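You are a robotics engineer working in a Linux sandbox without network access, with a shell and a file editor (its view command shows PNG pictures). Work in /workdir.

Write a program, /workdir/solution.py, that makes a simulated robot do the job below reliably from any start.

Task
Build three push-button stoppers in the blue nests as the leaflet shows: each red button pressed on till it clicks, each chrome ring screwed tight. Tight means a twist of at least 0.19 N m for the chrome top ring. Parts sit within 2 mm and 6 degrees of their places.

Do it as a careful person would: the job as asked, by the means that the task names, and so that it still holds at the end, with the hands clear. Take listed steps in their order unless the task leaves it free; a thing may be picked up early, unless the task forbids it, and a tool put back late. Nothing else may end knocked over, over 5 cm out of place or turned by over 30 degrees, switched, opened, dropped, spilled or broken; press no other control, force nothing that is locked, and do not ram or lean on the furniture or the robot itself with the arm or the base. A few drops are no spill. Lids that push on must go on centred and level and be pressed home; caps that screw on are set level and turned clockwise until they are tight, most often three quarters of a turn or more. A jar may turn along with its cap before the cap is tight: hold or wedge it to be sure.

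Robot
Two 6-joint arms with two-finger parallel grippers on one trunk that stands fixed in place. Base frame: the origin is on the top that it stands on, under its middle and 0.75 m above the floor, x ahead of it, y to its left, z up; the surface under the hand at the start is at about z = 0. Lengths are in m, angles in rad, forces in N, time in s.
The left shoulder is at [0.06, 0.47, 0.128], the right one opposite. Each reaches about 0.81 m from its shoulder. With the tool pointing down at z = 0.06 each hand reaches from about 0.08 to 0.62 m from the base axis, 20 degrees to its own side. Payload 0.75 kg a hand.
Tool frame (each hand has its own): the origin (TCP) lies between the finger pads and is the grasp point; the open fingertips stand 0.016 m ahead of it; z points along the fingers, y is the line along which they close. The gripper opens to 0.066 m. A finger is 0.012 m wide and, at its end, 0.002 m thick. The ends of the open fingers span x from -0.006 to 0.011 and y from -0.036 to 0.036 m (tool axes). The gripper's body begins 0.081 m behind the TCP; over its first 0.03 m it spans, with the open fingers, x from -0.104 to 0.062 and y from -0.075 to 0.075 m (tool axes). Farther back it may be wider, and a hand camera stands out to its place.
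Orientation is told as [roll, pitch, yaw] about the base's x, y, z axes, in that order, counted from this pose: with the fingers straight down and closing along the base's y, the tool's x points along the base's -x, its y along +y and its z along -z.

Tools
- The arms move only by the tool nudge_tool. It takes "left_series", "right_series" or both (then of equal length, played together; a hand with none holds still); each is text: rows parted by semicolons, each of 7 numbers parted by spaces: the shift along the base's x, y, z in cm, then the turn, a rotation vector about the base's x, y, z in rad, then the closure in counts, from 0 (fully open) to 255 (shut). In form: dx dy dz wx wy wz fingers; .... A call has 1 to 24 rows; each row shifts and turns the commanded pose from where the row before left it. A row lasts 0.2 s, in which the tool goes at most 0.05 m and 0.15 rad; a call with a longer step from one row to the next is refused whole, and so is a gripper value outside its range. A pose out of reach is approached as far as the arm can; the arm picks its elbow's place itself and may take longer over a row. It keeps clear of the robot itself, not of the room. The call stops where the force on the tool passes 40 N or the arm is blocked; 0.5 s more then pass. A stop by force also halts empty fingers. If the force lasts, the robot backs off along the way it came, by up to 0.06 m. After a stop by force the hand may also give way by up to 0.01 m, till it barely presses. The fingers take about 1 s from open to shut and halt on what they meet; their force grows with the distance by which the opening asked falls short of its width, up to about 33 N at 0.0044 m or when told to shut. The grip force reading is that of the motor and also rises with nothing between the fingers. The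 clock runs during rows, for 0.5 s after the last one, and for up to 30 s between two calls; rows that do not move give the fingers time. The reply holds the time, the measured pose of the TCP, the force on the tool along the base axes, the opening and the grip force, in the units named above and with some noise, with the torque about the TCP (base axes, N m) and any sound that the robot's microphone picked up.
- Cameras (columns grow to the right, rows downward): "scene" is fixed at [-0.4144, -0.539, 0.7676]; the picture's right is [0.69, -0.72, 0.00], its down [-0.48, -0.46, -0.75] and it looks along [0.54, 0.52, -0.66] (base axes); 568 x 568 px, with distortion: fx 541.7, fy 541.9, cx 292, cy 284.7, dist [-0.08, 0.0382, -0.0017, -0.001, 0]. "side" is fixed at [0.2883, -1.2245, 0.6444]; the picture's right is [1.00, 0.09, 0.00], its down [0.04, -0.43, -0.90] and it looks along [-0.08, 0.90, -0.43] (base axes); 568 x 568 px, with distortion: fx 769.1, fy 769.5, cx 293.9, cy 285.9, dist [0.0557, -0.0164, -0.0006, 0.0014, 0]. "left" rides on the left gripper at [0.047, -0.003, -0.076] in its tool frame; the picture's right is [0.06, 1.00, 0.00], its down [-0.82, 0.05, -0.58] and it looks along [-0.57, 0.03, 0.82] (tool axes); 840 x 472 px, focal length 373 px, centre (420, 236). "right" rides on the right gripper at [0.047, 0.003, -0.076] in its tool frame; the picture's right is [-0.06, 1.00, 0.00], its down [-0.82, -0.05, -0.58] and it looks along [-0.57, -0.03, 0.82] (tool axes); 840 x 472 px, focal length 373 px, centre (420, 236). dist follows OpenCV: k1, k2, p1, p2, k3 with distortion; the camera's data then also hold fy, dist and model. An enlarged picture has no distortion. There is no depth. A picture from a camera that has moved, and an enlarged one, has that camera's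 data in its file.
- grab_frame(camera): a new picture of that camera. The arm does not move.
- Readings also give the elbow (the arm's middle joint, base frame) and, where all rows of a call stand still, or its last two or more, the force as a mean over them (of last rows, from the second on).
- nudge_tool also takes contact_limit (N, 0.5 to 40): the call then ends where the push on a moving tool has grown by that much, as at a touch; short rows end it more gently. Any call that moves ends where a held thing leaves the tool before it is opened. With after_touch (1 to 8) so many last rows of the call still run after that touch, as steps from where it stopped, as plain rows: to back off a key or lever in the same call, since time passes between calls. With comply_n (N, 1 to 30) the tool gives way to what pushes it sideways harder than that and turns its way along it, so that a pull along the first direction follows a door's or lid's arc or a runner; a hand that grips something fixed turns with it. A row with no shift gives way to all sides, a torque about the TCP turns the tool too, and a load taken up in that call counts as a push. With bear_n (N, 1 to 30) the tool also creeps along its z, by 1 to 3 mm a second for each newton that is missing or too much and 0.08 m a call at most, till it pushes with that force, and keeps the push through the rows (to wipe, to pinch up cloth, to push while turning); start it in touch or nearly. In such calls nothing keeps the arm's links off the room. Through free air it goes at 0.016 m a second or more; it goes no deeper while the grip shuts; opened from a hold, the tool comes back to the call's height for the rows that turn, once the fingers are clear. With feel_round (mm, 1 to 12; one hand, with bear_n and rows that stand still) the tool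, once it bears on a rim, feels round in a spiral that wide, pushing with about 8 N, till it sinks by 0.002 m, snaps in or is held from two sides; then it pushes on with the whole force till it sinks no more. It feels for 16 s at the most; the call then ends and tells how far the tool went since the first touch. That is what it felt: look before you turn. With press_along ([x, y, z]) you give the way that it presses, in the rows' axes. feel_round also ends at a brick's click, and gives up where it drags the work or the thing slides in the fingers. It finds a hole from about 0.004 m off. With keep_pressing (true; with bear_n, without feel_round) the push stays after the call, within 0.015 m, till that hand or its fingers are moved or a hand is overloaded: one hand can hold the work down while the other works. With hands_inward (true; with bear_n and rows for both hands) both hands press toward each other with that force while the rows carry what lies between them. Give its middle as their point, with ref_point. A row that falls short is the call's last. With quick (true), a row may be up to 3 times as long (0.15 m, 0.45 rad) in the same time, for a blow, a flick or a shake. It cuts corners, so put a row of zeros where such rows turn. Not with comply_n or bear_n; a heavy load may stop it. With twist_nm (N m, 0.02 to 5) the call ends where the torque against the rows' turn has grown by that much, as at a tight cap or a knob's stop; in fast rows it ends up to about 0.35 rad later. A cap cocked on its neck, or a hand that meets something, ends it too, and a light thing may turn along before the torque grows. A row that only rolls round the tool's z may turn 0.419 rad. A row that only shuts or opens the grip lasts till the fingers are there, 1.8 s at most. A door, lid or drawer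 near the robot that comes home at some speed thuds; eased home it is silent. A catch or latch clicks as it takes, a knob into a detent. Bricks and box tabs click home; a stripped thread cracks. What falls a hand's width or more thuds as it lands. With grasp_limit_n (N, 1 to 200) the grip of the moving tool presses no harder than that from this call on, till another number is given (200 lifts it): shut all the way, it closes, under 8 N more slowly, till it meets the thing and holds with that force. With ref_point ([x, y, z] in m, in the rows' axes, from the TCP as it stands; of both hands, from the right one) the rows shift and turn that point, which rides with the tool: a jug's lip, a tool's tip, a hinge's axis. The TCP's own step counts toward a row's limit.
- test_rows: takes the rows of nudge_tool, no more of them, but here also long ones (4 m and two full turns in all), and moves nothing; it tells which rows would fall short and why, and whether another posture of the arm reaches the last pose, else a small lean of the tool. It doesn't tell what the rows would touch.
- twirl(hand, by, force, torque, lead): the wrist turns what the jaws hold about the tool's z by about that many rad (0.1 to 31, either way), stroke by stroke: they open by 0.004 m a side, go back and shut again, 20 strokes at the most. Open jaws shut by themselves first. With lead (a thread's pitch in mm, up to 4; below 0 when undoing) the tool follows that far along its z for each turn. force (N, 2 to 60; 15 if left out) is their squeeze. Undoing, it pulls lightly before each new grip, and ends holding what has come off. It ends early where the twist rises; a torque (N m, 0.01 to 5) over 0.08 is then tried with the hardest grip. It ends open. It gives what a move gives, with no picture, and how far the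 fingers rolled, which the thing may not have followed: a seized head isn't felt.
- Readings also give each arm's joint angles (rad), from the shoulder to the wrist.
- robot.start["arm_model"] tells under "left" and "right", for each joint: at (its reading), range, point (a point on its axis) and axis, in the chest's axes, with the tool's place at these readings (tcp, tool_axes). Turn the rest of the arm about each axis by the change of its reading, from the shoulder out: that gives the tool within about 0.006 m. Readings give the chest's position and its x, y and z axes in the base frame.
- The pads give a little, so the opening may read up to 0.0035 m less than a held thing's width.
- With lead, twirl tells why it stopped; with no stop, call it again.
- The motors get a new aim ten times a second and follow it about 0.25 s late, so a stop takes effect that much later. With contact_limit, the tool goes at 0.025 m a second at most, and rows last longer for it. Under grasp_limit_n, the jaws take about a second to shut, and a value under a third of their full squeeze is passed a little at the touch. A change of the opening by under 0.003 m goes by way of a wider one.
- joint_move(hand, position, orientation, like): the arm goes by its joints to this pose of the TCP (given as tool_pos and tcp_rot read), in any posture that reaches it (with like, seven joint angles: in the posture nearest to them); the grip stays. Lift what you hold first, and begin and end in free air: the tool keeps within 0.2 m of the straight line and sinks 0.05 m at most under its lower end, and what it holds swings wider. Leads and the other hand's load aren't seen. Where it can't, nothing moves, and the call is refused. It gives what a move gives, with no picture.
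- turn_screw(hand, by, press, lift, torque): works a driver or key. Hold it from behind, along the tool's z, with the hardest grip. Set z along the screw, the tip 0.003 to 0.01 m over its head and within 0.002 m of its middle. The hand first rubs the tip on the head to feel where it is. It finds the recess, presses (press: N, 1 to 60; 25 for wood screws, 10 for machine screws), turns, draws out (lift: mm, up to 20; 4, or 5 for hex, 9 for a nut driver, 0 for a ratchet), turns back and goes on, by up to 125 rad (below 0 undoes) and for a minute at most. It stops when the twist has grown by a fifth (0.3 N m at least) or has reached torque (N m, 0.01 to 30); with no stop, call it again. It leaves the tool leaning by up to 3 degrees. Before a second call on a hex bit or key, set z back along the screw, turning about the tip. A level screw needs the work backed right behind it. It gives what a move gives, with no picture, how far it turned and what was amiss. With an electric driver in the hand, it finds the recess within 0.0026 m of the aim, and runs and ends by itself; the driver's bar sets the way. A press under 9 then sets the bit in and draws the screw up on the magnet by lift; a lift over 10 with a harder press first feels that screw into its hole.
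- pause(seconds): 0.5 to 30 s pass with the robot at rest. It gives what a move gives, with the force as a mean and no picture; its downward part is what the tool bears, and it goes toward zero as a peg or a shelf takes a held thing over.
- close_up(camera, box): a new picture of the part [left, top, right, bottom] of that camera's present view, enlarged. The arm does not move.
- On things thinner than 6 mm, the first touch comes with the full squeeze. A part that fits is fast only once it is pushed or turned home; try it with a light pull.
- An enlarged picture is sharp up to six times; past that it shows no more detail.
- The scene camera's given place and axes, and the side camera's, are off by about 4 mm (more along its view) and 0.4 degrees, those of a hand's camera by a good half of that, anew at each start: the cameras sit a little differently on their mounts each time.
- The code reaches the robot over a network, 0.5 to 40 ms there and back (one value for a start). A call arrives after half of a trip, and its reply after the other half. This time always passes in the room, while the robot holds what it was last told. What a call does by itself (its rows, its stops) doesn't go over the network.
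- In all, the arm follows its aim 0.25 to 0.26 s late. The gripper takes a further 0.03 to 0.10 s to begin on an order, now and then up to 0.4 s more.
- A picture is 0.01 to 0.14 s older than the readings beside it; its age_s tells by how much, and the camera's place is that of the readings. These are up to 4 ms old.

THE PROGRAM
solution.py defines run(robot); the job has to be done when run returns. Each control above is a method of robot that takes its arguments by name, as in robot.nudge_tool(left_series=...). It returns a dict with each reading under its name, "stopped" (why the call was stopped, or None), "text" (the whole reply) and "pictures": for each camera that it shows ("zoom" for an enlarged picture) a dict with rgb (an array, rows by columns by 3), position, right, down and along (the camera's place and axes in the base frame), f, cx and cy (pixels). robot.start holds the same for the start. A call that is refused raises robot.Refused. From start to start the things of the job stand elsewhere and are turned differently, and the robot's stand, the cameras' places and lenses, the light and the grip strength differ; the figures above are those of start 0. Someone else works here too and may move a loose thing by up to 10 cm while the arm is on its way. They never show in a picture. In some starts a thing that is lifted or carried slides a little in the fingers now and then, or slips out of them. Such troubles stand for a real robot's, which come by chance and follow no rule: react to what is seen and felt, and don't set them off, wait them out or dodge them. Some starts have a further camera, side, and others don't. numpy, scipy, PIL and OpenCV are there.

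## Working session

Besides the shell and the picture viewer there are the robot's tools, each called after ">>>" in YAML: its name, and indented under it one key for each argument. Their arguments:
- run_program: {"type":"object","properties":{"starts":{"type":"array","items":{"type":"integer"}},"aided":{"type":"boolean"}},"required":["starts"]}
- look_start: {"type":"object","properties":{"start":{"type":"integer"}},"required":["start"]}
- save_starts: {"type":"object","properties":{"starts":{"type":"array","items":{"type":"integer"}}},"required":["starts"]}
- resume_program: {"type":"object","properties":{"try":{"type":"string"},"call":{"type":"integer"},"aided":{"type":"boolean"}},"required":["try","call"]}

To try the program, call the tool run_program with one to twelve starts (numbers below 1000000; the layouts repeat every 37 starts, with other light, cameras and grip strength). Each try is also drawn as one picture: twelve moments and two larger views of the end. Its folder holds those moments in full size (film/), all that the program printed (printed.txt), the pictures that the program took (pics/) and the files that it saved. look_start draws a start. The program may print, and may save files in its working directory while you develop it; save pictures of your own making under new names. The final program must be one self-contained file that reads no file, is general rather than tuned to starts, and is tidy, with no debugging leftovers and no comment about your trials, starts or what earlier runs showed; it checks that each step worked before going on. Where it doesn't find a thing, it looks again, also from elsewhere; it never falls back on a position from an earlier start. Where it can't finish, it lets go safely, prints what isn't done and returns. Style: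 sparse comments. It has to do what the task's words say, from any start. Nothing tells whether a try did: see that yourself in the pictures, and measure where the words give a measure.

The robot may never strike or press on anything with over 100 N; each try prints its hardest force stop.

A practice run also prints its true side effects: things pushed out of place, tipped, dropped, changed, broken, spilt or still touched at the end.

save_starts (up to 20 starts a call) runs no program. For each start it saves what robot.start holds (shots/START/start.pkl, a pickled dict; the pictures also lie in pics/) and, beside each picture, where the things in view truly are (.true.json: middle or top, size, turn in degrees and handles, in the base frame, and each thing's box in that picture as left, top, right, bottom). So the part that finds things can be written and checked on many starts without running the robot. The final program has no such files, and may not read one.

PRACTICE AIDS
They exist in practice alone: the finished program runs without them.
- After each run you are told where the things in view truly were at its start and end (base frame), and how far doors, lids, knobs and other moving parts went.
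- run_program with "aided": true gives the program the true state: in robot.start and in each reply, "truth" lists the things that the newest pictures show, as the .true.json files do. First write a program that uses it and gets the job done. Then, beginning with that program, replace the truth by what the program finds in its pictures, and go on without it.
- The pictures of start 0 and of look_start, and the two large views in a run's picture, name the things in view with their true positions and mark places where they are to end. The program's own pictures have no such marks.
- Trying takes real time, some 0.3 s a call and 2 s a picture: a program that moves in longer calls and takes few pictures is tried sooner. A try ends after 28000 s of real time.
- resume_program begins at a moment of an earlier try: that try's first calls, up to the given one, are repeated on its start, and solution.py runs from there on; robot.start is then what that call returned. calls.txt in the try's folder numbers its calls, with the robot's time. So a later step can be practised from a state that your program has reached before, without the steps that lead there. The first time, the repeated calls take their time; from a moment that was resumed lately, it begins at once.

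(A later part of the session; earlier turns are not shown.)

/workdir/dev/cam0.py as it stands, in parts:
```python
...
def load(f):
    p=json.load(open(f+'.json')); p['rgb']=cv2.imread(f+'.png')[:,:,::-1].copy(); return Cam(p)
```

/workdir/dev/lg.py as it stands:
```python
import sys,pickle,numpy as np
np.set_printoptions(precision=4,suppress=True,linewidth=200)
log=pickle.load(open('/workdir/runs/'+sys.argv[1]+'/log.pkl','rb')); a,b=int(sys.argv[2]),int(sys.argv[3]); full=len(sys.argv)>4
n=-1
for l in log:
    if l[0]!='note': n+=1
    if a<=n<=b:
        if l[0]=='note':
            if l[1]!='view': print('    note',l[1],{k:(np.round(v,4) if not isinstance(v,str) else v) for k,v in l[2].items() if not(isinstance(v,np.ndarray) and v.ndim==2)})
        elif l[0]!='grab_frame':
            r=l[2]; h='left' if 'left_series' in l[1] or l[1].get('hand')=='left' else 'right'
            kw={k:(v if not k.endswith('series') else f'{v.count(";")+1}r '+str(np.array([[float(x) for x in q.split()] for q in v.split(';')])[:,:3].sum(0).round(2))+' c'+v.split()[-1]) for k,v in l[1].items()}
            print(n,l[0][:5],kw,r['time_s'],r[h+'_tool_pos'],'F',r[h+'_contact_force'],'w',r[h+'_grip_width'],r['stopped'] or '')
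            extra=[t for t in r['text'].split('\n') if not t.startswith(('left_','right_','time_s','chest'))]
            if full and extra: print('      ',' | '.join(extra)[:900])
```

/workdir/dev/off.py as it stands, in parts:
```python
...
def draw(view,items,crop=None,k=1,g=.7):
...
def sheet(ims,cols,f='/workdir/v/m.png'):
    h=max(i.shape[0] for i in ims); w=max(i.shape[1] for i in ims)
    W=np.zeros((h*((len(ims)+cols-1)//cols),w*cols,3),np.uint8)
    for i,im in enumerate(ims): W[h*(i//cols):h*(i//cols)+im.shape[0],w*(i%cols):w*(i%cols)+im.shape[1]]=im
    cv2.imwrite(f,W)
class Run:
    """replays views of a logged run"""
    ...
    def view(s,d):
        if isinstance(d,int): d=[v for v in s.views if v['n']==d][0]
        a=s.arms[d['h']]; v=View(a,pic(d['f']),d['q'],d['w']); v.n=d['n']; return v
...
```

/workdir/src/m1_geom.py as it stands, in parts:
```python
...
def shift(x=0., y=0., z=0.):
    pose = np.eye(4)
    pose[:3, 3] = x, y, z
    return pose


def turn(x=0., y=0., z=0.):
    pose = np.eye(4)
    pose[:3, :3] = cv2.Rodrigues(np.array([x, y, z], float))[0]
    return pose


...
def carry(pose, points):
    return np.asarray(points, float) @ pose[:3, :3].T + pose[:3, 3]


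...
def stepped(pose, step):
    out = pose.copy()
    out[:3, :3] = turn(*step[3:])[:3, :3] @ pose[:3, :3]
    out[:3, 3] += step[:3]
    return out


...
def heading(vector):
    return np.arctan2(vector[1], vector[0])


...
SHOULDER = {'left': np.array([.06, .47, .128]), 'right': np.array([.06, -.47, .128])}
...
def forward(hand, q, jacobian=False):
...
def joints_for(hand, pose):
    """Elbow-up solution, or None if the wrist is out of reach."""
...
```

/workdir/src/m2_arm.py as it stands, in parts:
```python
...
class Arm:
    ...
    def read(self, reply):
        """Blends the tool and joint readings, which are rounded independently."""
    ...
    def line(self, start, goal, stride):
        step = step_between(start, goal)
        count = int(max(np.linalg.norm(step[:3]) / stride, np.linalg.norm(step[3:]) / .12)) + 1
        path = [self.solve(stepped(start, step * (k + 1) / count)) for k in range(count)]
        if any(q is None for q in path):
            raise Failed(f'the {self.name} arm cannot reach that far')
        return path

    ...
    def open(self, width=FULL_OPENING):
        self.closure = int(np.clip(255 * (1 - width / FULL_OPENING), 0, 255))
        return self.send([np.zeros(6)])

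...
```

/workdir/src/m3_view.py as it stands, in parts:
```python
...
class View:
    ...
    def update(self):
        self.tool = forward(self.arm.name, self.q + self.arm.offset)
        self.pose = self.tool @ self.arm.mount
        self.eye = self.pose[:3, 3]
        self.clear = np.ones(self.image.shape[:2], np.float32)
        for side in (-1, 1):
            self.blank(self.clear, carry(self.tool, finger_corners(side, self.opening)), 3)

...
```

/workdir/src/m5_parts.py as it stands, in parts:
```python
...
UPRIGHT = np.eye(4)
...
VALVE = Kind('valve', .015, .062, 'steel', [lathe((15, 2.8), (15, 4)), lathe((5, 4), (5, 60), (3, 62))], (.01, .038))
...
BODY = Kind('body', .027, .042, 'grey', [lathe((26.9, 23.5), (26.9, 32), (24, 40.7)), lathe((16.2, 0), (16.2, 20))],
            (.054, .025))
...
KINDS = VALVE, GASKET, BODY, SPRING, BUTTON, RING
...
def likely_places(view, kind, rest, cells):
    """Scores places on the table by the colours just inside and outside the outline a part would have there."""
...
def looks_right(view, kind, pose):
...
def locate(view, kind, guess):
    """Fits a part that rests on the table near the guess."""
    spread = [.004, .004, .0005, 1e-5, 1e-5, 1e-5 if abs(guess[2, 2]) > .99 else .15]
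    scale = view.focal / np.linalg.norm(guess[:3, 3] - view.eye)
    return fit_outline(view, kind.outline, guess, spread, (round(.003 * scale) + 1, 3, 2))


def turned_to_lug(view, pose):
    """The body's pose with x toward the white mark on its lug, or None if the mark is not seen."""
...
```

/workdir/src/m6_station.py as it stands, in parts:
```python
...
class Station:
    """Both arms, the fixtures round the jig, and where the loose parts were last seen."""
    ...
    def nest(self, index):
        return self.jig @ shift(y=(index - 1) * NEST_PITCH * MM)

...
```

```bash
cd /workdir && python3 dev/lg.py 013_start51 312 324 f | cut -c1-420; python3 dev/lg.py 013_start51 556 568 f | cut -c1-330;  python3 dev/lg.py 013_start51 660 668 f | cut -c1-420; python3 - <<'E'
import pickle
log=pickle.load(open('/workdir/runs/013_start51/log.pkl','rb'))
for l in log:
    if l[0]=='twirl': print({k:v for k,v in l[2].items() if k not in('truth',) and not k.startswith('left')})
E
```

```text
312 nudge {'left_series': '1r [0. 0. 0.] c15'} 493.9 [0.2739, -0.021, 0.0543] F [1.0, -4.7, 4.0] w 0.0615 
       left joints allow a turn about the tool's z of: [3.665, -2.269]
313 nudge {'left_series': '4r [ 0.14 -0.3   4.87] c15'} 495.2 [0.2746, -0.0218, 0.0779] F [-0.1, -0.3, -5.8] w 0.0615 
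       left joints allow a turn about the tool's z of: [3.665, -2.269]
314 nudge {'left_series': '5r [-0.24 -0.04  1.43] c0'} 496.7 [0.2733, -0.0231, 0.1138] F [-6.9, 17.1, -3.4] w 0.0659 
       left joints allow a turn about the tool's z of: [3.665, -2.269]
    note after {'kind': 'body', 'index': np.int64(0)}
316 nudge {'left_series': '22r [-6.12 43.28  1.22] c0'} 502.0 [0.2127, 0.4057, 0.1319] F [6.4, -5.5, 3.8] w 0.0659 
       left joints allow a turn about the tool's z of: [1.396, -4.712]
    note hover {'kind': 'body'}
318 nudge {'left_series': '7r [-0.17 -0.09 -6.89] c0'} 503.9 [0.211, 0.4056, 0.0739] F [-0.3, -1.0, 5.1] w 0.0659 
       left hand out of reach, approached as far as the arm can: row 5 (row 5: the arm would meet the robot's body; short by 0.01 m and 0.0 rad) | left joints allow a turn about the tool's z of: [1.396, -0.349]
    note hover {'kind': 'body'}
320 nudge {'left_series': '5r [ 0.08  0.   -1.42] c0'} 505.0 [0.2109, 0.4057, 0.0737] F [0.5, 1.4, 5.2] w 0.0659 
       left hand out of reach, approached as far as the arm can: row 1 (row 1: the arm would meet the robot's body; short by 0.005 m and 0.0 rad) | left joints allow a turn about the tool's z of: [1.396, -0.349]
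321 nudge {'left_series': '7r [ 0.08 -0.03 -2.67] c0'} 505.8 [0.2108, 0.4057, 0.0735] F [0.0, 0.0, 5.9] w 0.0659 
       left hand out of reach, approached as far as the arm can: row 1 (row 1: the arm would meet the robot's body; short by 0.005 m and 0.0 rad) | left joints allow a turn about the tool's z of: [1.396, -0.349]
322 nudge {'left_series': '8r [ 0.09 -0.05 -3.05] c0'} 506.5 [0.2107, 0.4058, 0.0734] F [-1.0, 0.4, 4.9] w 0.0659 
       left hand out of reach, approached as far as the arm can: row 1 (row 1: the arm would meet the robot's body; short by 0.005 m and 0.0 rad) | left joints allow a turn about the tool's z of: [1.396, -0.349]
323 nudge {'left_series': '1r [0. 0. 0.] c255'} 508.0 [0.2104, 0.4058, 0.0727] F [-1.8, 0.1, 3.6] w 0.0 
       left joints allow a turn about the tool's z of: [1.396, -4.712]
    note grip {'kind': 'body', 'miss': array([ 0.0016,  0.0002, -0.0303]), 'width': np.float64(0.0)}
    note gripped {'kind': 'body'}
    note over {'kind': 'button', 'index': np.int64(0)}
557 nudge {'right_series': '5r [-0.08 -0.14 -1.23] c255'} 840.4 [0.2795, -0.0204, 0.1036] F [0.8, 3.8, 5.9] w 0.027 
       right joints allow a turn about the tool's z of: [2.967, -3.142]
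558 nudge {'right_series': '5r [-0.38  0.11 -0.63] c255'} 842.0 [0.2774, -0.0197, 0.0969] F [1.9, 3.7, 4.5] w 0.027 
       right joints allow a turn about the tool's z of: [2.967, -3.142]
559 nudge {'right_series': '3r [ 0.   -0.04 -0.36] c255'} 843.1 [0.2773, -0.0204, 0.0938] F [2.0, 4.1, 5.5] w 0.027 
       right joints allow a turn about the tool's z of: [2.967, -3.142]
    note entry {'kind': 'button', 'index': np.int64(0)}
561 nudge {'right_series': '4r [ 0.01  0.01 -0.78] c255'} 844.5 [0.277, -0.0206, 0.0862] F [2.6, 3.5, 6.0] w 0.027 
       right joints allow a turn about the tool's z of: [2.967, -3.142]
    note down {'h': np.float64(0.0647), 'z': np.float64(0.065), 'f': array([2.6, 3.5, 6. ])}
562 nudge {'right_series': '3r [ 0.03  0.02 -0.56] c255'} 845.6 [0.2778, -0.0197, 0.0839] F [2.4, 5.5, 12.1] w 0.027 
       right joints allow a turn about the tool's z of: [2.967, -3.142] | heard: snap
    note down {'h': np.float64(0.0593), 'z': np.float64(0.0626), 'f': array([ 2.4,  5.5, 12.1])}
    note seated {'kind': 'button', 'index': np.int64(0)}
564 nudge {'right_series': '5r [0. 0. 0.] c255', 'bear_n': 10, 'press_along': [0, 0, -1]} 847.1 [0.2784, -0.0178, 0.0835] F [4.4, 10.8, 17.5] w 0.027 
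       right joints allow a turn about the tool's z of: [2.967, -3.142]
    note press {'n': np.int64(10), 'z': np.float64(0.0623)}
565 nudge {'right_series': '5r [0. 0. 0.] c255', 'bear_n': 20, 'press_along': [0, 0, -1]} 848.7 [0.2791, -0.0163, 0.083] F [5.4, 10.0, 22.4] w 0.027 
       right joints allow a turn about the tool's z of: [2.967, -3.142]
    note press {'n': np.int64(20), 'z': np.float64(0.0619)}
566 nudge {'right_series': '5r [0. 0. 0.] c255', 'bear_n': 30, 'press_along': [0, 0, -1]} 850.2 [0.2807, -0.0153, 0.0763] F [5.3, 8.1, 33.8] w 0.0261 
       right joints allow a turn about the tool's z of: [2.967, -3.142]
    note press {'n': np.int64(30), 'z': np.float64(0.0553)}
567 nudge {'right_series': '1r [0. 0. 0.] c115'} 851.1 [0.2789, -0.0143, 0.0753] F [4.3, 7.1, 33.3] w 0.0356 
       right joints allow a turn about the tool's z of: [2.967, -3.142]
568 nudge {'right_series': '4r [0.12 0.22 4.57] c115'} 852.5 [0.2752, -0.0214, 0.0766] F [-3.1, -9.2, -4.6] w 0.036 
       right joints allow a turn about the tool's z of: [2.967, -3.142]
660 nudge {'right_series': '4r [ 0.02 -0.05 -0.67] c255'} 976.5 [0.2755, -0.0214, 0.0798] F [2.1, 4.3, 5.3] w 0.0554 
       right joints allow a turn about the tool's z of: [2.443, -3.665]
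    note down {'h': np.float64(0.06), 'z': np.float64(0.0601), 'f': array([2.1, 4.3, 5.3])}
661 nudge {'right_series': '3r [ 0.01 -0.02 -0.56] c255'} 977.6 [0.2755, -0.0211, 0.076] F [-0.2, 0.5, 8.4] w 0.0554 
       right joints allow a turn about the tool's z of: [2.443, -3.665]
    note down {'h': np.float64(0.0545), 'z': np.float64(0.0564), 'f': array([-0.2,  0.5,  8.4])}
662 nudge {'right_series': '4r [ 0.01 -0.04 -0.74] c255'} 979.0 [0.2771, -0.02, 0.0754] F [5.3, 11.1, 19.0] w 0.0556 
       right joints allow a turn about the tool's z of: [2.443, -3.665]
    note down {'h': np.float64(0.049), 'z': np.float64(0.0558), 'f': array([ 5.3, 11.1, 19. ])}
    note seated {'kind': 'ring', 'index': np.int64(0)}
664 twirl {'hand': 'right', 'by': 12, 'force': 20, 'torque': 0.25, 'lead': 2} 1020.0 [0.2771, -0.0223, 0.1003] F [-5.1, -11.5, -5.1] w 0.066 the force on the tool changed by as much as was asked; the commanded pose is now the measured one
       stopped: the force on the tool changed by as much as was asked; the commanded pose is now the measured one | fingers rolled: 2.112 | strokes: 3
    note twirl {'z': np.float64(0.0804)}
665 nudge {'right_series': '1r [0. 0. 0.] c3'} 1020.7 [0.2772, -0.0222, 0.1005] F [-4.4, -10.4, -4.1] w 0.066 
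       right joints allow a turn about the tool's z of: [0.0, -6.109]
{'stopped': 'the force on the tool changed by as much as was asked; the commanded pose is now the measured one', 'text': 'time_s: 1020.0\nleft_tool_pos: [0.2855, 0.46, 0.2284]\nleft_tcp_rot: [0.049, -0.042, -0.012]\nleft_contact_force: [1.3, -0.5, 1.6]\nleft_ft_torque: [0.05, 0.24, 0.02]\nleft_grip_width: 0.0658\nleft_gripper_force: 0.1\nleft_joint angles: [0.091, -0.466, 0.0, 2.021, -0.052, 1.55, 0.08]\nleft_elbow: [-0.0227, 0.4766, 0.4232]\nright_tool_pos: [0.2771, -0.0223, 0.1003]\nright_tcp_rot: [0.029, -0.073, -1.918]\nright_contact_force: [-5.1, -11.5, -5.1]\nright_ft_torque: [0.17, -0.17, 0.05]\nright_grip_width: 0.066\nright_gripper_force: 0.1\nright_joint angles: [1.134, 0.583, 0.0, 1.141, -0.037, 1.485, 3.053]\nright_elbow: [0.1521, -0.2749, 0.3478]\nchest position: [-0.0001, -0.0, 0.1279]\nchest axes: [[1.0, 0.0, 0.0], [0.0, 1.0, 0.0], [0.0, 0.0, 1.0]]\nstopped: the force on the tool changed by as much as was asked; the commanded pose is now the measured one\nfingers rolled: 2.112\nstrokes: 3', 'time_s': 1020.0, 'right_tool_pos': [0.2771, -0.0223, 0.1003], 'right_tcp_rot': [0.029, -0.073, -1.918], 'right_contact_force': [-5.1, -11.5, -5.1], 'right_ft_torque': [0.17, -0.17, 0.05], 'right_grip_width': 0.066, 'right_gripper_force': 0.1, 'right_joint angles': [1.134, 0.583, 0.0, 1.141, -0.037, 1.485, 3.053], 'right_elbow': [0.1521, -0.2749, 0.3478], 'chest position': [-0.0001, -0.0, 0.1279], 'chest axes': [[1.0, 0.0, 0.0], [0.0, 1.0, 0.0], [0.0, 0.0, 1.0]], 'fingers rolled': 2.112, 'strokes': 3}
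```

View /workdir/runs/013_start51/film.png

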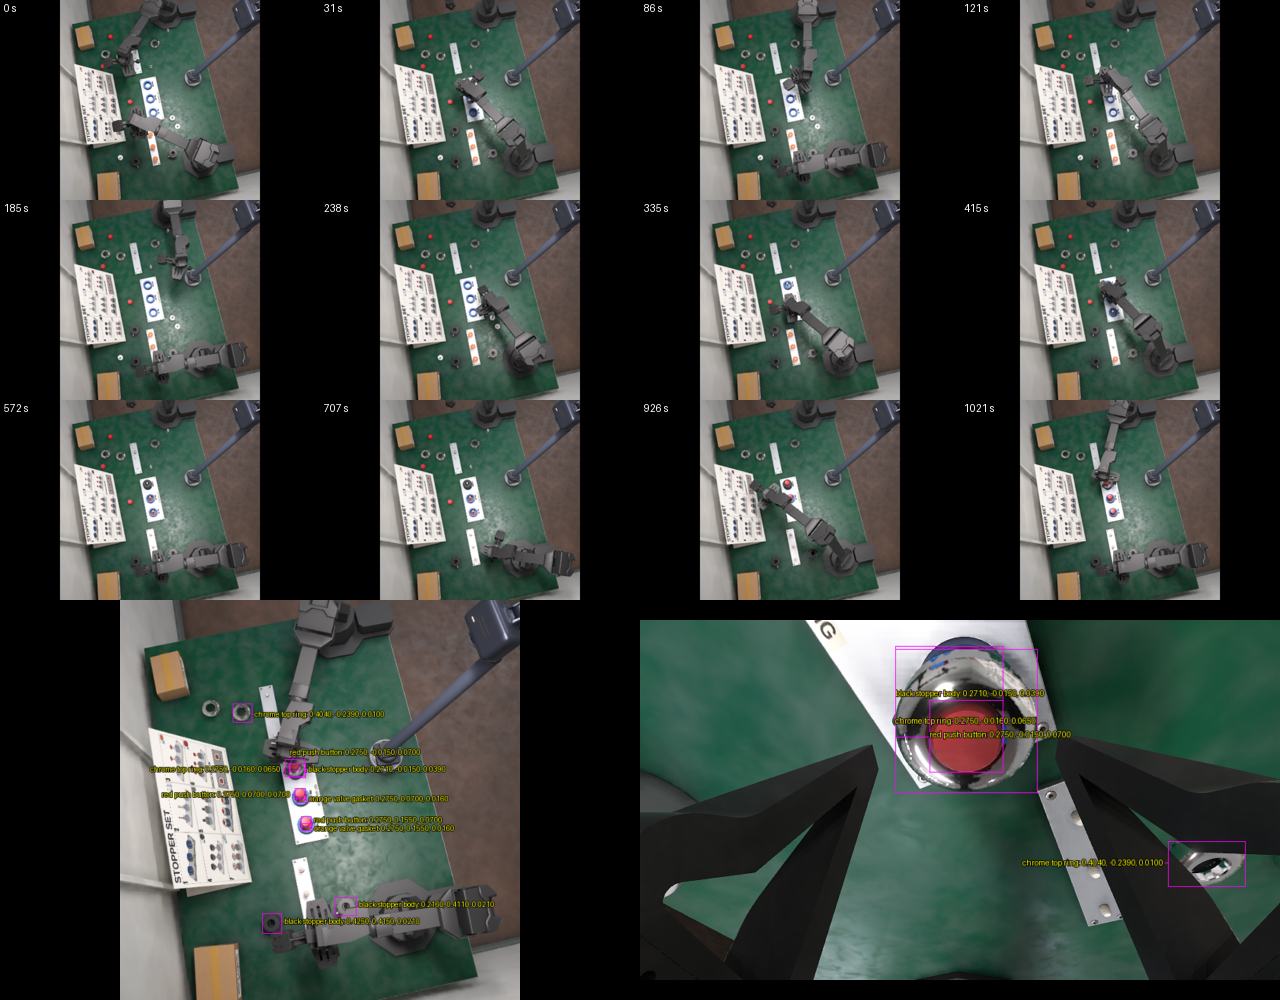

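```bash
cd /workdir
cat > dev/b1.py <<'E'
from off import *
ims=[]
for r in ('013_start0','013_start1','013_start2','013_start51'):
    R=Run(r); S=R.S; k=0
    for d in R.views:
        if d['tags'].get('hover',{}).get('kind')=='body' and k<3:
            k+=1; v=R.view(d); c=carry(v.tool,[0,0,.08])
            cells=np.array([[c[0]+x,c[1]+y,0] for x in np.arange(-.05,.05,.002) for y in np.arange(-.05,.05,.002)]); P=likely_places(v,BODY,UPRIGHT,cells)
            f=P and locate(v,BODY,P[0][1]); print(r,d['n'],P and (P[0][0],f.support,looks_right(v,BODY,f.pose),turned_to_lug(v,f.pose) is not None))
            ims.append(draw(v,[(BODY.outline,f.pose,(0,0,255))] if f else [],(270,0,570,300)))
    print([ (d['n'],list(d['tags'])) for d in R.views[18:] if not d['tags']][::6])
sheet(ims,4)
E
cd dev; python3 b1.py
```

```text
013_start0 282 []
013_start0 286 (np.float32(0.42578474), np.float64(0.0673076923076923), np.False_, False)
013_start0 290 []
[(41, []), (56, []), (71, []), (88, []), (292, [])]
013_start1 235 []
013_start1 247 (np.float32(0.6923077), np.float64(0.975609756097561), np.True_, False)
013_start1 259 (np.float32(0.53846157), np.float64(1.0), np.True_, False)
[(41, []), (56, []), (72, []), (237, []), (253, []), (273, []), (289, [])]
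013_start2 273 (np.float32(0.61538464), np.float64(1.0), np.True_, False)
013_start2 291 (np.float32(0.44114116), np.float64(1.0), np.True_, False)
013_start2 295 (np.float32(0.53189045), np.float64(1.0), np.True_, False)
[(40, []), (55, []), (68, []), (84, []), (281, []), (299, []), (315, []), (331, []), (344, [])]
013_start51 282 (np.float32(0.6657362), np.float64(0.5859375), np.True_, True)
013_start51 284 (np.float32(0.89494723), np.float64(0.76875), np.True_, True)
013_start51 317 (np.float32(0.78324574), np.float64(0.5476190476190477), np.True_, True)
[(40, []), (53, []), (69, []), (86, []), (333, []), (361, []), (405, []), (433, [])]
```

View /workdir/v/m.png

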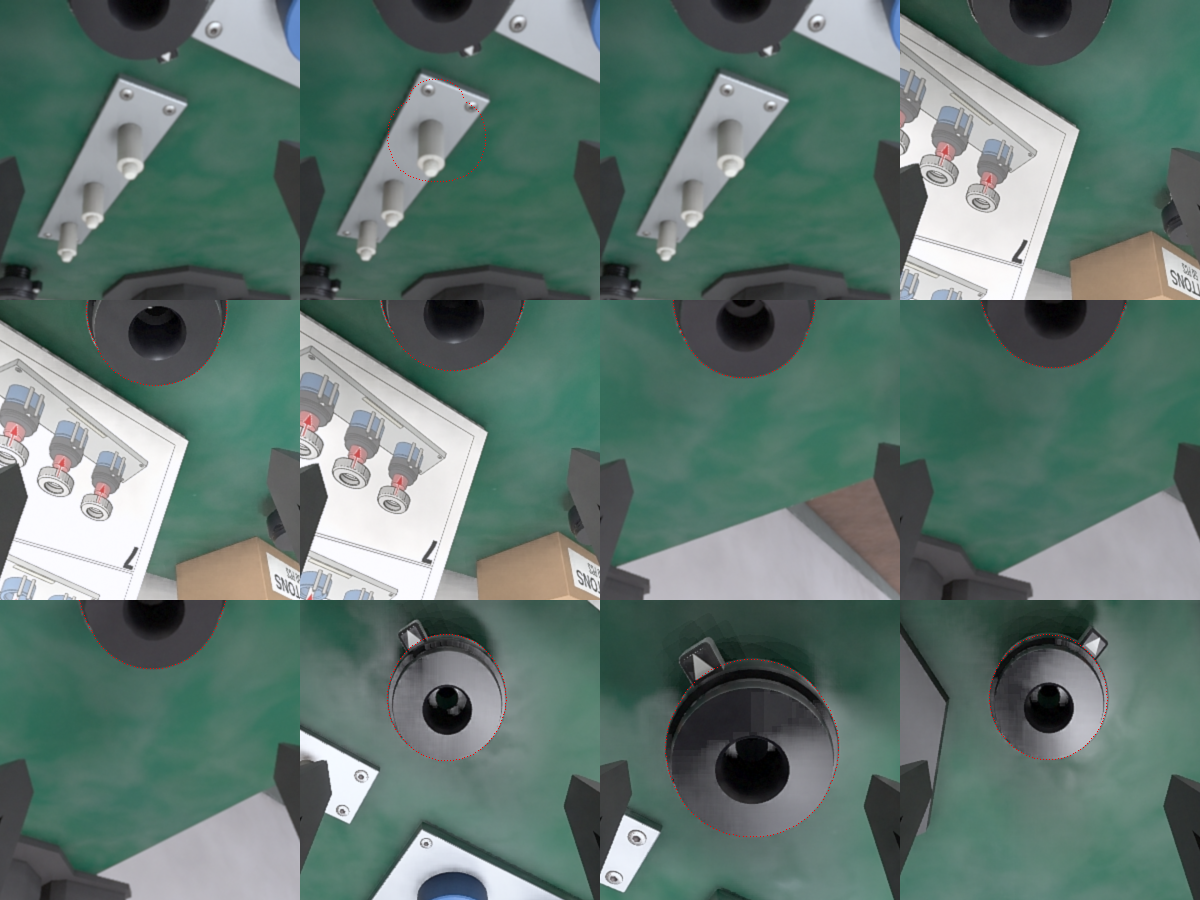

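```bash
cd /workdir && cat >> dev/off.py <<'E'
def episodes(R):
    """groups views by grip: list of dict tag->view record"""
    out=[]
    for d in R.views:
        for t,x in d['tags'].items():
            if t=='gripped': out.append({'kind':[k for k in KINDS if k.name==x['kind']][0]})
            if out and t in('gripped','inhand','aside','over','entry','seated','after'): out[-1][t]=d; out[-1].update({k:v for k,v in x.items() if k in('held','index')})
    return out
E
cat > dev/e1.py <<'E'
from off import *
ims=[]
for a in sys.argv[1:]:
    r,k,i=a.split(':'); R=Run(r); S=R.S; e=[e for e in episodes(R) if e['kind'].name==k and 'after' in e][int(i)]
    for t in ('inhand','aside','entry','seated','after'):
        if t not in e: ims.append(np.zeros((2,2,3),np.uint8)); continue
        v=R.view(e[t]); items=[(VALVE.outline,S.nest(e['index'])@shift(z=.01),(0,255,255))]
        if t!='after': items.append((e['kind'].outline,v.tool@e['held'],(0,0,255)))
        ims.append(draw(v,items,(290,0,550,300)))
sheet(ims,5)
E
cd dev; python3 e1.py 013_start51:gasket:1 013_start2:gasket:0 013_start2:gasket:1 013_start2:spring:2
```

```text
(no output)
```

View /workdir/v/m.png

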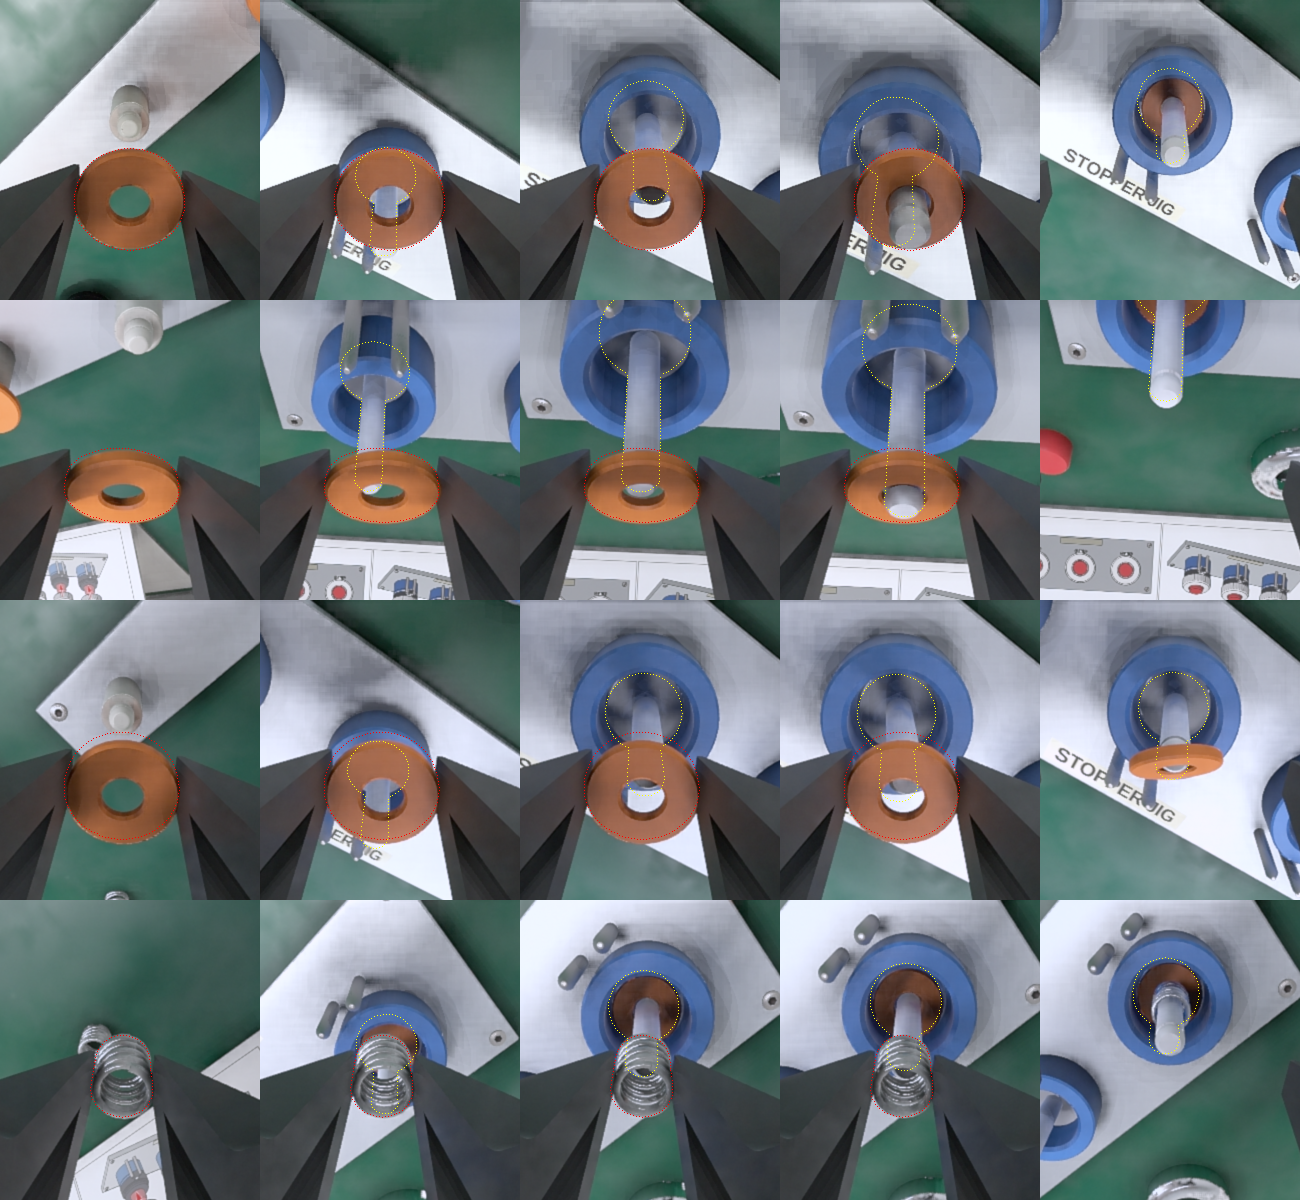

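```bash
cd /workdir && cat > dev/st.py <<'E'
from off import *
np.set_printoptions(precision=1,suppress=True,linewidth=220,sign=' ',floatmode='fixed')
def track(R):
    """per nudge: arm, commanded joints (tracked), measured joints"""
    S=Station(R.F); arms={a.name:a for a in S.arms}; cmd={a.name:forward(a.name,a.q) for a in S.arms}; n=0; out={}
    for l in R.log[1:]:
        if l[0]=='note': continue
        n+=1
        if l[0]=='grab_frame': continue
        h='left' if 'left_series' in l[1] or l[1].get('hand')=='left' else 'right'; a=arms[h]; q0=a.q; a.read(l[2])
        if l[0]=='nudge_tool':
            for row in l[1][h+'_series'].split(';'):
                x=np.array([float(v) for v in row.split()]); cmd[h]=stepped(cmd[h],np.r_[x[:3]/100,x[3:6]])
        bad='out of reach' in l[2]['text'] or l[2]['stopped'] or 'bear_n' in l[1]
        if bad: cmd[h]=forward(h,a.q)
        out[n]=dict(h=h,q=a.q,q0=q0,c=joints_for(h,cmd[h]),bad=bad,kw=l[1],r=l[2])
    return out
if __name__=='__main__':
  for a in sys.argv[1:]:
    r,k,i=a.split(':'); R=Run(r); S=R.S; T=track(R); e=[e for e in episodes(R) if e['kind'].name==k and 'after' in e][int(i)]
    print(a)
    for n in range(e['over']['n']-1,min(e['seated']['n'],e['entry']['n']+6)):
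        if n in T:
            t=T[n]; arm=R.arms[t['h']]; P=forward(t['h'],t['q']+arm.offset)@e['held']; m=(P[:3,3]-S.nest(e['index'])[:3,3])*1e3
            b=heading(P[:3,3]-SHOULDER[t['h']]); m=turn(z=-b)[:3,:3]@m
            print(n,'rad,tan,z',m,'dq',(t['q']-t['q0'])*1e3,'c-q',(t['c']-t['q'])*1e3,'q23',t['q'][1:3].round(2).tolist(),t['kw'][t['h']+'_series'].count(';')+1)
E
cd dev; python3 st.py 013_start0:valve:1 013_start1:gasket:0 013_start1:button:0 013_start2:valve:0 013_start2:spring:1 013_start51:gasket:1 013_start51:body:0
```

```text
013_start0:valve:1
143 rad,tan,z [ 0.9 -0.9 88.2] dq [-51.1 -94.0 167.0  15.2 -63.9 -60.0] c-q [ -2.5 -60.6  59.6   4.9 -69.1 -12.6] q23 [0.48, 1.21] 5
145 rad,tan,z [ 0.9 -0.9 57.2] dq [  -0.1   -1.6  110.7    9.3 -130.6  -26.1] c-q [ -1.3 -25.8  47.0   6.7 -67.7 -13.1] q23 [0.48, 1.32] 10
146 rad,tan,z [ 2.0 -1.0 46.6] dq [  0.1   0.9  37.2   4.4 -51.7 -10.1] c-q [ -0.2  -8.5  45.5   8.0 -69.0 -14.2] q23 [0.48, 1.35] 6
147 rad,tan,z [ 2.2 -1.1 35.2] dq [  0.2   7.5  27.6   3.1 -39.8  -5.7] c-q [  0.9  -5.8  44.6   9.4 -65.7 -16.1] q23 [0.49, 1.38] 5
149 rad,tan,z [ 0.5 -0.8 27.1] dq [  0.6   3.1  22.8   2.3 -25.1  -4.1] c-q [  1.8  -3.0  42.5  10.4 -66.8 -17.1] q23 [0.49, 1.4] 4
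150 rad,tan,z [  0.3   1.7  21.1] dq [  3.8   6.7  10.0   4.4 -15.6  -3.7] c-q [  4.3  -2.9  41.7   8.1 -67.2 -16.2] q23 [0.5, 1.41] 4
151 rad,tan,z [ 0.8 -0.1 16.9] dq [ -3.6   6.0   4.9   2.6 -11.0 -12.8] c-q [  0.1  -1.8  43.7   8.4 -69.2 -10.2] q23 [0.5, 1.42] 4
152 rad,tan,z [  1.4   0.0  11.3] dq [ -1.0   6.5   9.7   5.5 -18.4  -4.9] c-q [  1.1  -0.7  44.3   5.8 -68.3 -10.3] q23 [0.51, 1.43] 4
153 rad,tan,z [  3.1   0.7  11.1] dq [ -0.4  -2.1   7.0   6.9 -15.4  -2.9] c-q [  1.2   7.8  49.1   2.1 -70.7 -12.7] q23 [0.51, 1.44] 4
013_start1:gasket:0
192 rad,tan,z [  0.6   2.7  93.5] dq [-60.3   4.8 -20.8   4.2   7.8 -64.6] c-q [-10.0 -25.9  43.0  16.4 -46.0 -11.3] q23 [0.72, 0.88] 5
194 rad,tan,z [-3.0 -1.8 72.9] dq [ -8.2   2.4  64.5  -0.2 -54.4 -10.4] c-q [ -5.7 -24.2  27.9  17.2 -38.9  -6.6] q23 [0.73, 0.95] 6
196 rad,tan,z [-0.5  0.2 71.5] dq [  3.7  -0.3   5.1  -0.3 -17.5   3.7] c-q [ -1.8  -9.4  24.9  17.1 -38.1  -3.3] q23 [0.73, 0.95] 5
013_start1:button:0
394 rad,tan,z [-1.1 -2.1 87.7] dq [  -8.8  103.2 -143.4   -0.5   42.8    0.8] c-q [  8.7  21.2  -0.7 -21.6 -25.4  18.0] q23 [0.24, 1.65] 5
396 rad,tan,z [  5.1   0.2  84.3] dq [  5.3   7.6   0.7   0.6 -30.6   4.5] c-q [ 12.1  24.2   6.5 -22.5 -22.3  17.9] q23 [0.25, 1.65] 5
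397 rad,tan,z [-3.5  0.8 71.9] dq [  1.5  -0.2  44.3   0.2 -26.3   2.1] c-q [ 10.4  24.0   8.3 -22.7 -26.7  16.0] q23 [0.25, 1.69] 5
399 rad,tan,z [-2.2  0.7 65.8] dq [ -0.4   8.3   9.8  -0.0 -22.9  -0.3] c-q [  9.2  33.1  -1.8 -22.8 -20.9  15.0] q23 [0.26, 1.7] 4
400 rad,tan,z [  0.6   0.5  62.6] dq [ -0.6   7.8  -0.1   0.1 -14.5  -1.3] c-q [  8.6  39.1   0.7 -23.1 -22.5  15.4] q23 [0.27, 1.7] 4
013_start2:valve:0
106 rad,tan,z [-0.1 -0.1 91.5] dq [ -42.7 -119.0  197.6   34.8  -50.1  -69.5] c-q [ -6.5 -60.0  42.8  21.4 -49.4 -24.0] q23 [0.56, 1.11] 5
108 rad,tan,z [ 2.0 -2.7 64.4] dq [  -1.8   -1.9  103.1   22.4 -126.7  -41.8] c-q [ -2.7 -21.7  40.1  27.5 -53.0 -32.5] q23 [0.56, 1.22] 11
109 rad,tan,z [ 1.6 -2.5 44.9] dq [  1.7   6.5  58.6  17.1 -73.4 -27.9] c-q [  0.3  -5.6  32.5  28.9 -50.5 -31.5] q23 [0.56, 1.27] 7
110 rad,tan,z [  0.6   3.5  34.5] dq [  9.4   7.5  23.6  11.3 -28.7  -8.6] c-q [ -0.1  -4.1  31.1  25.7 -52.4 -33.1] q23 [0.57, 1.3] 5
112 rad,tan,z [  0.9   0.0  25.6] dq [ -7.5  13.2   8.2  12.3 -15.7 -25.7] c-q [ -2.7  -7.4  33.2  23.1 -53.6 -23.7] q23 [0.58, 1.31] 5
113 rad,tan,z [ 0.4 -0.4 22.3] dq [ -0.3   1.2   9.8   2.5 -11.9  -3.5] c-q [ -2.4  -4.9  32.2  25.1 -53.4 -26.7] q23 [0.59, 1.32] 3
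114 rad,tan,z [  0.7   0.2  17.7] dq [  0.0   5.9   6.8   9.0 -12.1  -9.0] c-q [ -1.5  -2.8  34.0  22.0 -56.9 -25.4] q23 [0.59, 1.32] 4
115 rad,tan,z [  2.5   1.2  17.2] dq [ -0.1  -0.1   7.0  13.6 -15.4 -11.0] c-q [ -1.6   6.2  36.9  16.0 -58.9 -25.0] q23 [0.59, 1.33] 4
013_start2:spring:1
395 rad,tan,z [-1.1 -0.3 88.5] dq [ -24.0   89.3 -145.7   14.0   55.6  -21.4] c-q [  6.4  11.8 -12.6 -20.1   4.3  20.9] q23 [0.57, 1.13] 5
397 rad,tan,z [-0.1  0.2 83.0] dq [ -0.2   7.9   4.7   2.0 -11.6   6.7] c-q [  7.2  12.4   8.4 -23.5 -11.7  24.3] q23 [0.58, 1.13] 5
398 rad,tan,z [  0.3   0.3  76.4] dq [  0.2   4.0  15.5  -0.5 -21.1   3.9] c-q [  6.9  13.6   7.5 -24.3 -10.2  23.8] q23 [0.58, 1.15] 4
399 rad,tan,z [  2.8   0.1  75.5] dq [ -0.1   0.2   4.9  -1.7 -17.3   3.3] c-q [  6.8  15.9  13.2 -23.5  -6.0  22.5] q23 [0.58, 1.15] 3
401 rad,tan,z [ 4.2 -0.4 73.8] dq [  0.2 -10.5  28.0  -4.2 -38.1   2.0] c-q [  7.0  27.6  19.8 -22.2  -3.1  27.4] q23 [0.57, 1.18] 4
013_start51:gasket:1
235 rad,tan,z [-0.4  0.6 94.5] dq [-76.6 -14.0  17.1   4.3 -14.1 -71.4] c-q [-10.5 -46.8  35.2  19.9 -43.8 -22.9] q23 [0.36, 1.48] 5
237 rad,tan,z [  0.1   0.3  87.3] dq [ -0.6  -0.3  25.8  -0.1 -38.6  -1.8] c-q [-11.2 -31.1  32.2  21.1 -43.2 -25.0] q23 [0.36, 1.51] 5
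238 rad,tan,z [  0.1   0.2  80.3] dq [ -0.3   0.3  24.2   0.0 -34.8  -1.7] c-q [-11.6 -18.5  27.0  22.0 -40.2 -26.3] q23 [0.36, 1.53] 4
239 rad,tan,z [ 0.2 -0.1 75.8] dq [ -0.8  -0.3  16.3   0.2 -24.3  -2.2] c-q [-11.4  -8.1  23.7  22.6 -39.0 -26.3] q23 [0.36, 1.55] 4
241 rad,tan,z [-1.2 -0.4 48.7] dq [ -2.1  46.8  21.9   3.5 -41.2  -5.1] c-q [ -9.2   0.5  14.8  19.8 -28.1 -23.2] q23 [0.41, 1.57] 5
242 rad,tan,z [-0.7 -0.5 54.9] dq [ -0.3   3.5 -27.8   0.3  39.5  -0.1] c-q [ -7.9 -14.3   8.6  18.4 -28.5 -19.6] q23 [0.41, 1.54] 5
243 rad,tan,z [-0.5 -0.5 55.1] dq [-0.0  0.2 -1.3 -0.0  0.7  0.0] c-q [ -7.0 -11.0   9.2  18.5 -32.0 -19.0] q23 [0.41, 1.54] 3
244 rad,tan,z [ 4.5 -0.1 53.7] dq [  0.3   4.8  -2.6   1.4 -21.4   1.3] c-q [ -6.7  -5.2  20.4  17.8 -38.8 -21.2] q23 [0.42, 1.54] 5
013_start51:body:0
296 rad,tan,z [  0.9   0.9  87.5] dq [  56.1  174.0 -294.1  -10.5  118.7   61.7] c-q [ -2.3   5.6 -18.1   1.8  13.5  -3.9] q23 [0.66, 0.91] 6
298 rad,tan,z [-1.3  0.9 76.6] dq [  0.1   0.7  35.4  -0.1 -27.4  -0.6] c-q [ -3.7   2.6 -12.6   2.0   8.4  -5.5] q23 [0.66, 0.95] 5
299 rad,tan,z [-0.9 -2.3 73.2] dq [ -6.6   0.7  10.0   1.2 -12.5  -8.1] c-q [ -3.4   7.8 -17.6   1.0  10.3  -4.3] q23 [0.66, 0.96] 4
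301 rad,tan,z [ 0.2 -0.3 66.2] dq [  3.4   0.3  22.7   0.8 -29.1   1.2] c-q [  1.5  12.7 -20.1   0.0  13.6   1.8] q23 [0.66, 0.98] 5
302 rad,tan,z [-0.5  0.2 58.5] dq [  0.9   0.9  24.1   0.0 -23.9  -0.0] c-q [  0.9  13.9 -22.8   0.1  14.1   1.3] q23 [0.66, 1.0] 4
303 rad,tan,z [-0.5  0.3 54.0] dq [  0.5   0.2  14.8  -0.7 -17.0  -0.0] c-q [  0.1  17.9 -26.9   0.9  16.1   0.4] q23 [0.66, 1.02] 3
304 rad,tan,z [  0.3   0.3  47.5] dq [ -0.2   8.2   7.3   0.7 -14.2  -0.5] c-q [ -0.1  14.9 -21.3   0.3  12.4  -0.3] q23 [0.67, 1.03] 4
305 rad,tan,z [-0.1  0.4 42.5] dq [  0.4   0.4  16.0  -0.5 -17.4   0.9] c-q [ -1.1  16.9 -22.6   0.9  12.6  -2.5] q23 [0.67, 1.04] 3
```

```bash
cd /workdir && cat > dev/tq.py <<'E'
from st import *
def torques(t):
    h=t['h']; P,J=forward(h,t['q'],True); r=t['r']
    f=r.get(h+'_mean force') or r[h+'_contact_force']
    return -J.T@np.r_[r[h+'_contact_force'],r[h+'_ft_torque']]
def data(names):
    D=[]
    for k,r in enumerate(names):
        R=Run(r); T=track(R); last={}
        for n,t in T.items():
            t['tau']=torques(t); p=last.get(t['h']); last[t['h']]=t
            if p is not None and not t['bad'] and not p['bad']: D.append(dict(run=k,h=t['h'],n=n,q=t['q'],dq=t['q']-t['q0'],tau=t['tau'],dtau=t['tau']-p['tau'],dc=t['c']-p['c'],rows=t['kw'][t['h']+'_series'].count(';')+1,z=t['r'][t['h']+'_tool_pos'][2],w=t['r'][t['h']+'_grip_width']))
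    return D
if __name__=='__main__':
    D=data(['013_start0','013_start1','013_start2','013_start51']); pickle.dump(D,open('/tmp/D.pkl','wb'))
    im=np.full((900,1500,3),255,np.uint8); cols=[(0,0,200),(0,150,0),(200,0,0),(0,150,200),(150,0,150),(150,150,0),(0,0,0),(120,120,120)]
    sc=[1.2,6,3,.6,.8,.4]
    for j in range(6):
        for row,(fx,fy) in enumerate([(lambda d:d['dq'][j]/.05,lambda d:d['tau'][j]/sc[j]),(lambda d:(d['q'][1]-.2)/.8,lambda d:d['tau'][j]/sc[j]),(lambda d:(d['dc'][j]-d['dq'][j])/[.01,.06,.03,.015,.015,.015][j],lambda d:d['dtau'][j]/sc[j]/2)]):
            cx,cy=125+250*j,150+300*row; cv2.line(im,(cx-120,cy),(cx+120,cy),(200,200,200)); cv2.line(im,(cx,cy-140),(cx,cy+140),(200,200,200))
            for d in D:
                if row==2 and d['rows']>6: continue
                cv2.circle(im,(int(cx+120*np.clip(fx(d),-1,1)),int(cy-140*np.clip(fy(d),-1,1))),1,cols[d['run']*2+(d['h']=='left')],-1)
    cv2.imwrite('/workdir/v/m.png',im)
E
cd dev; python3 tq.py
```

```text
(no output)
```

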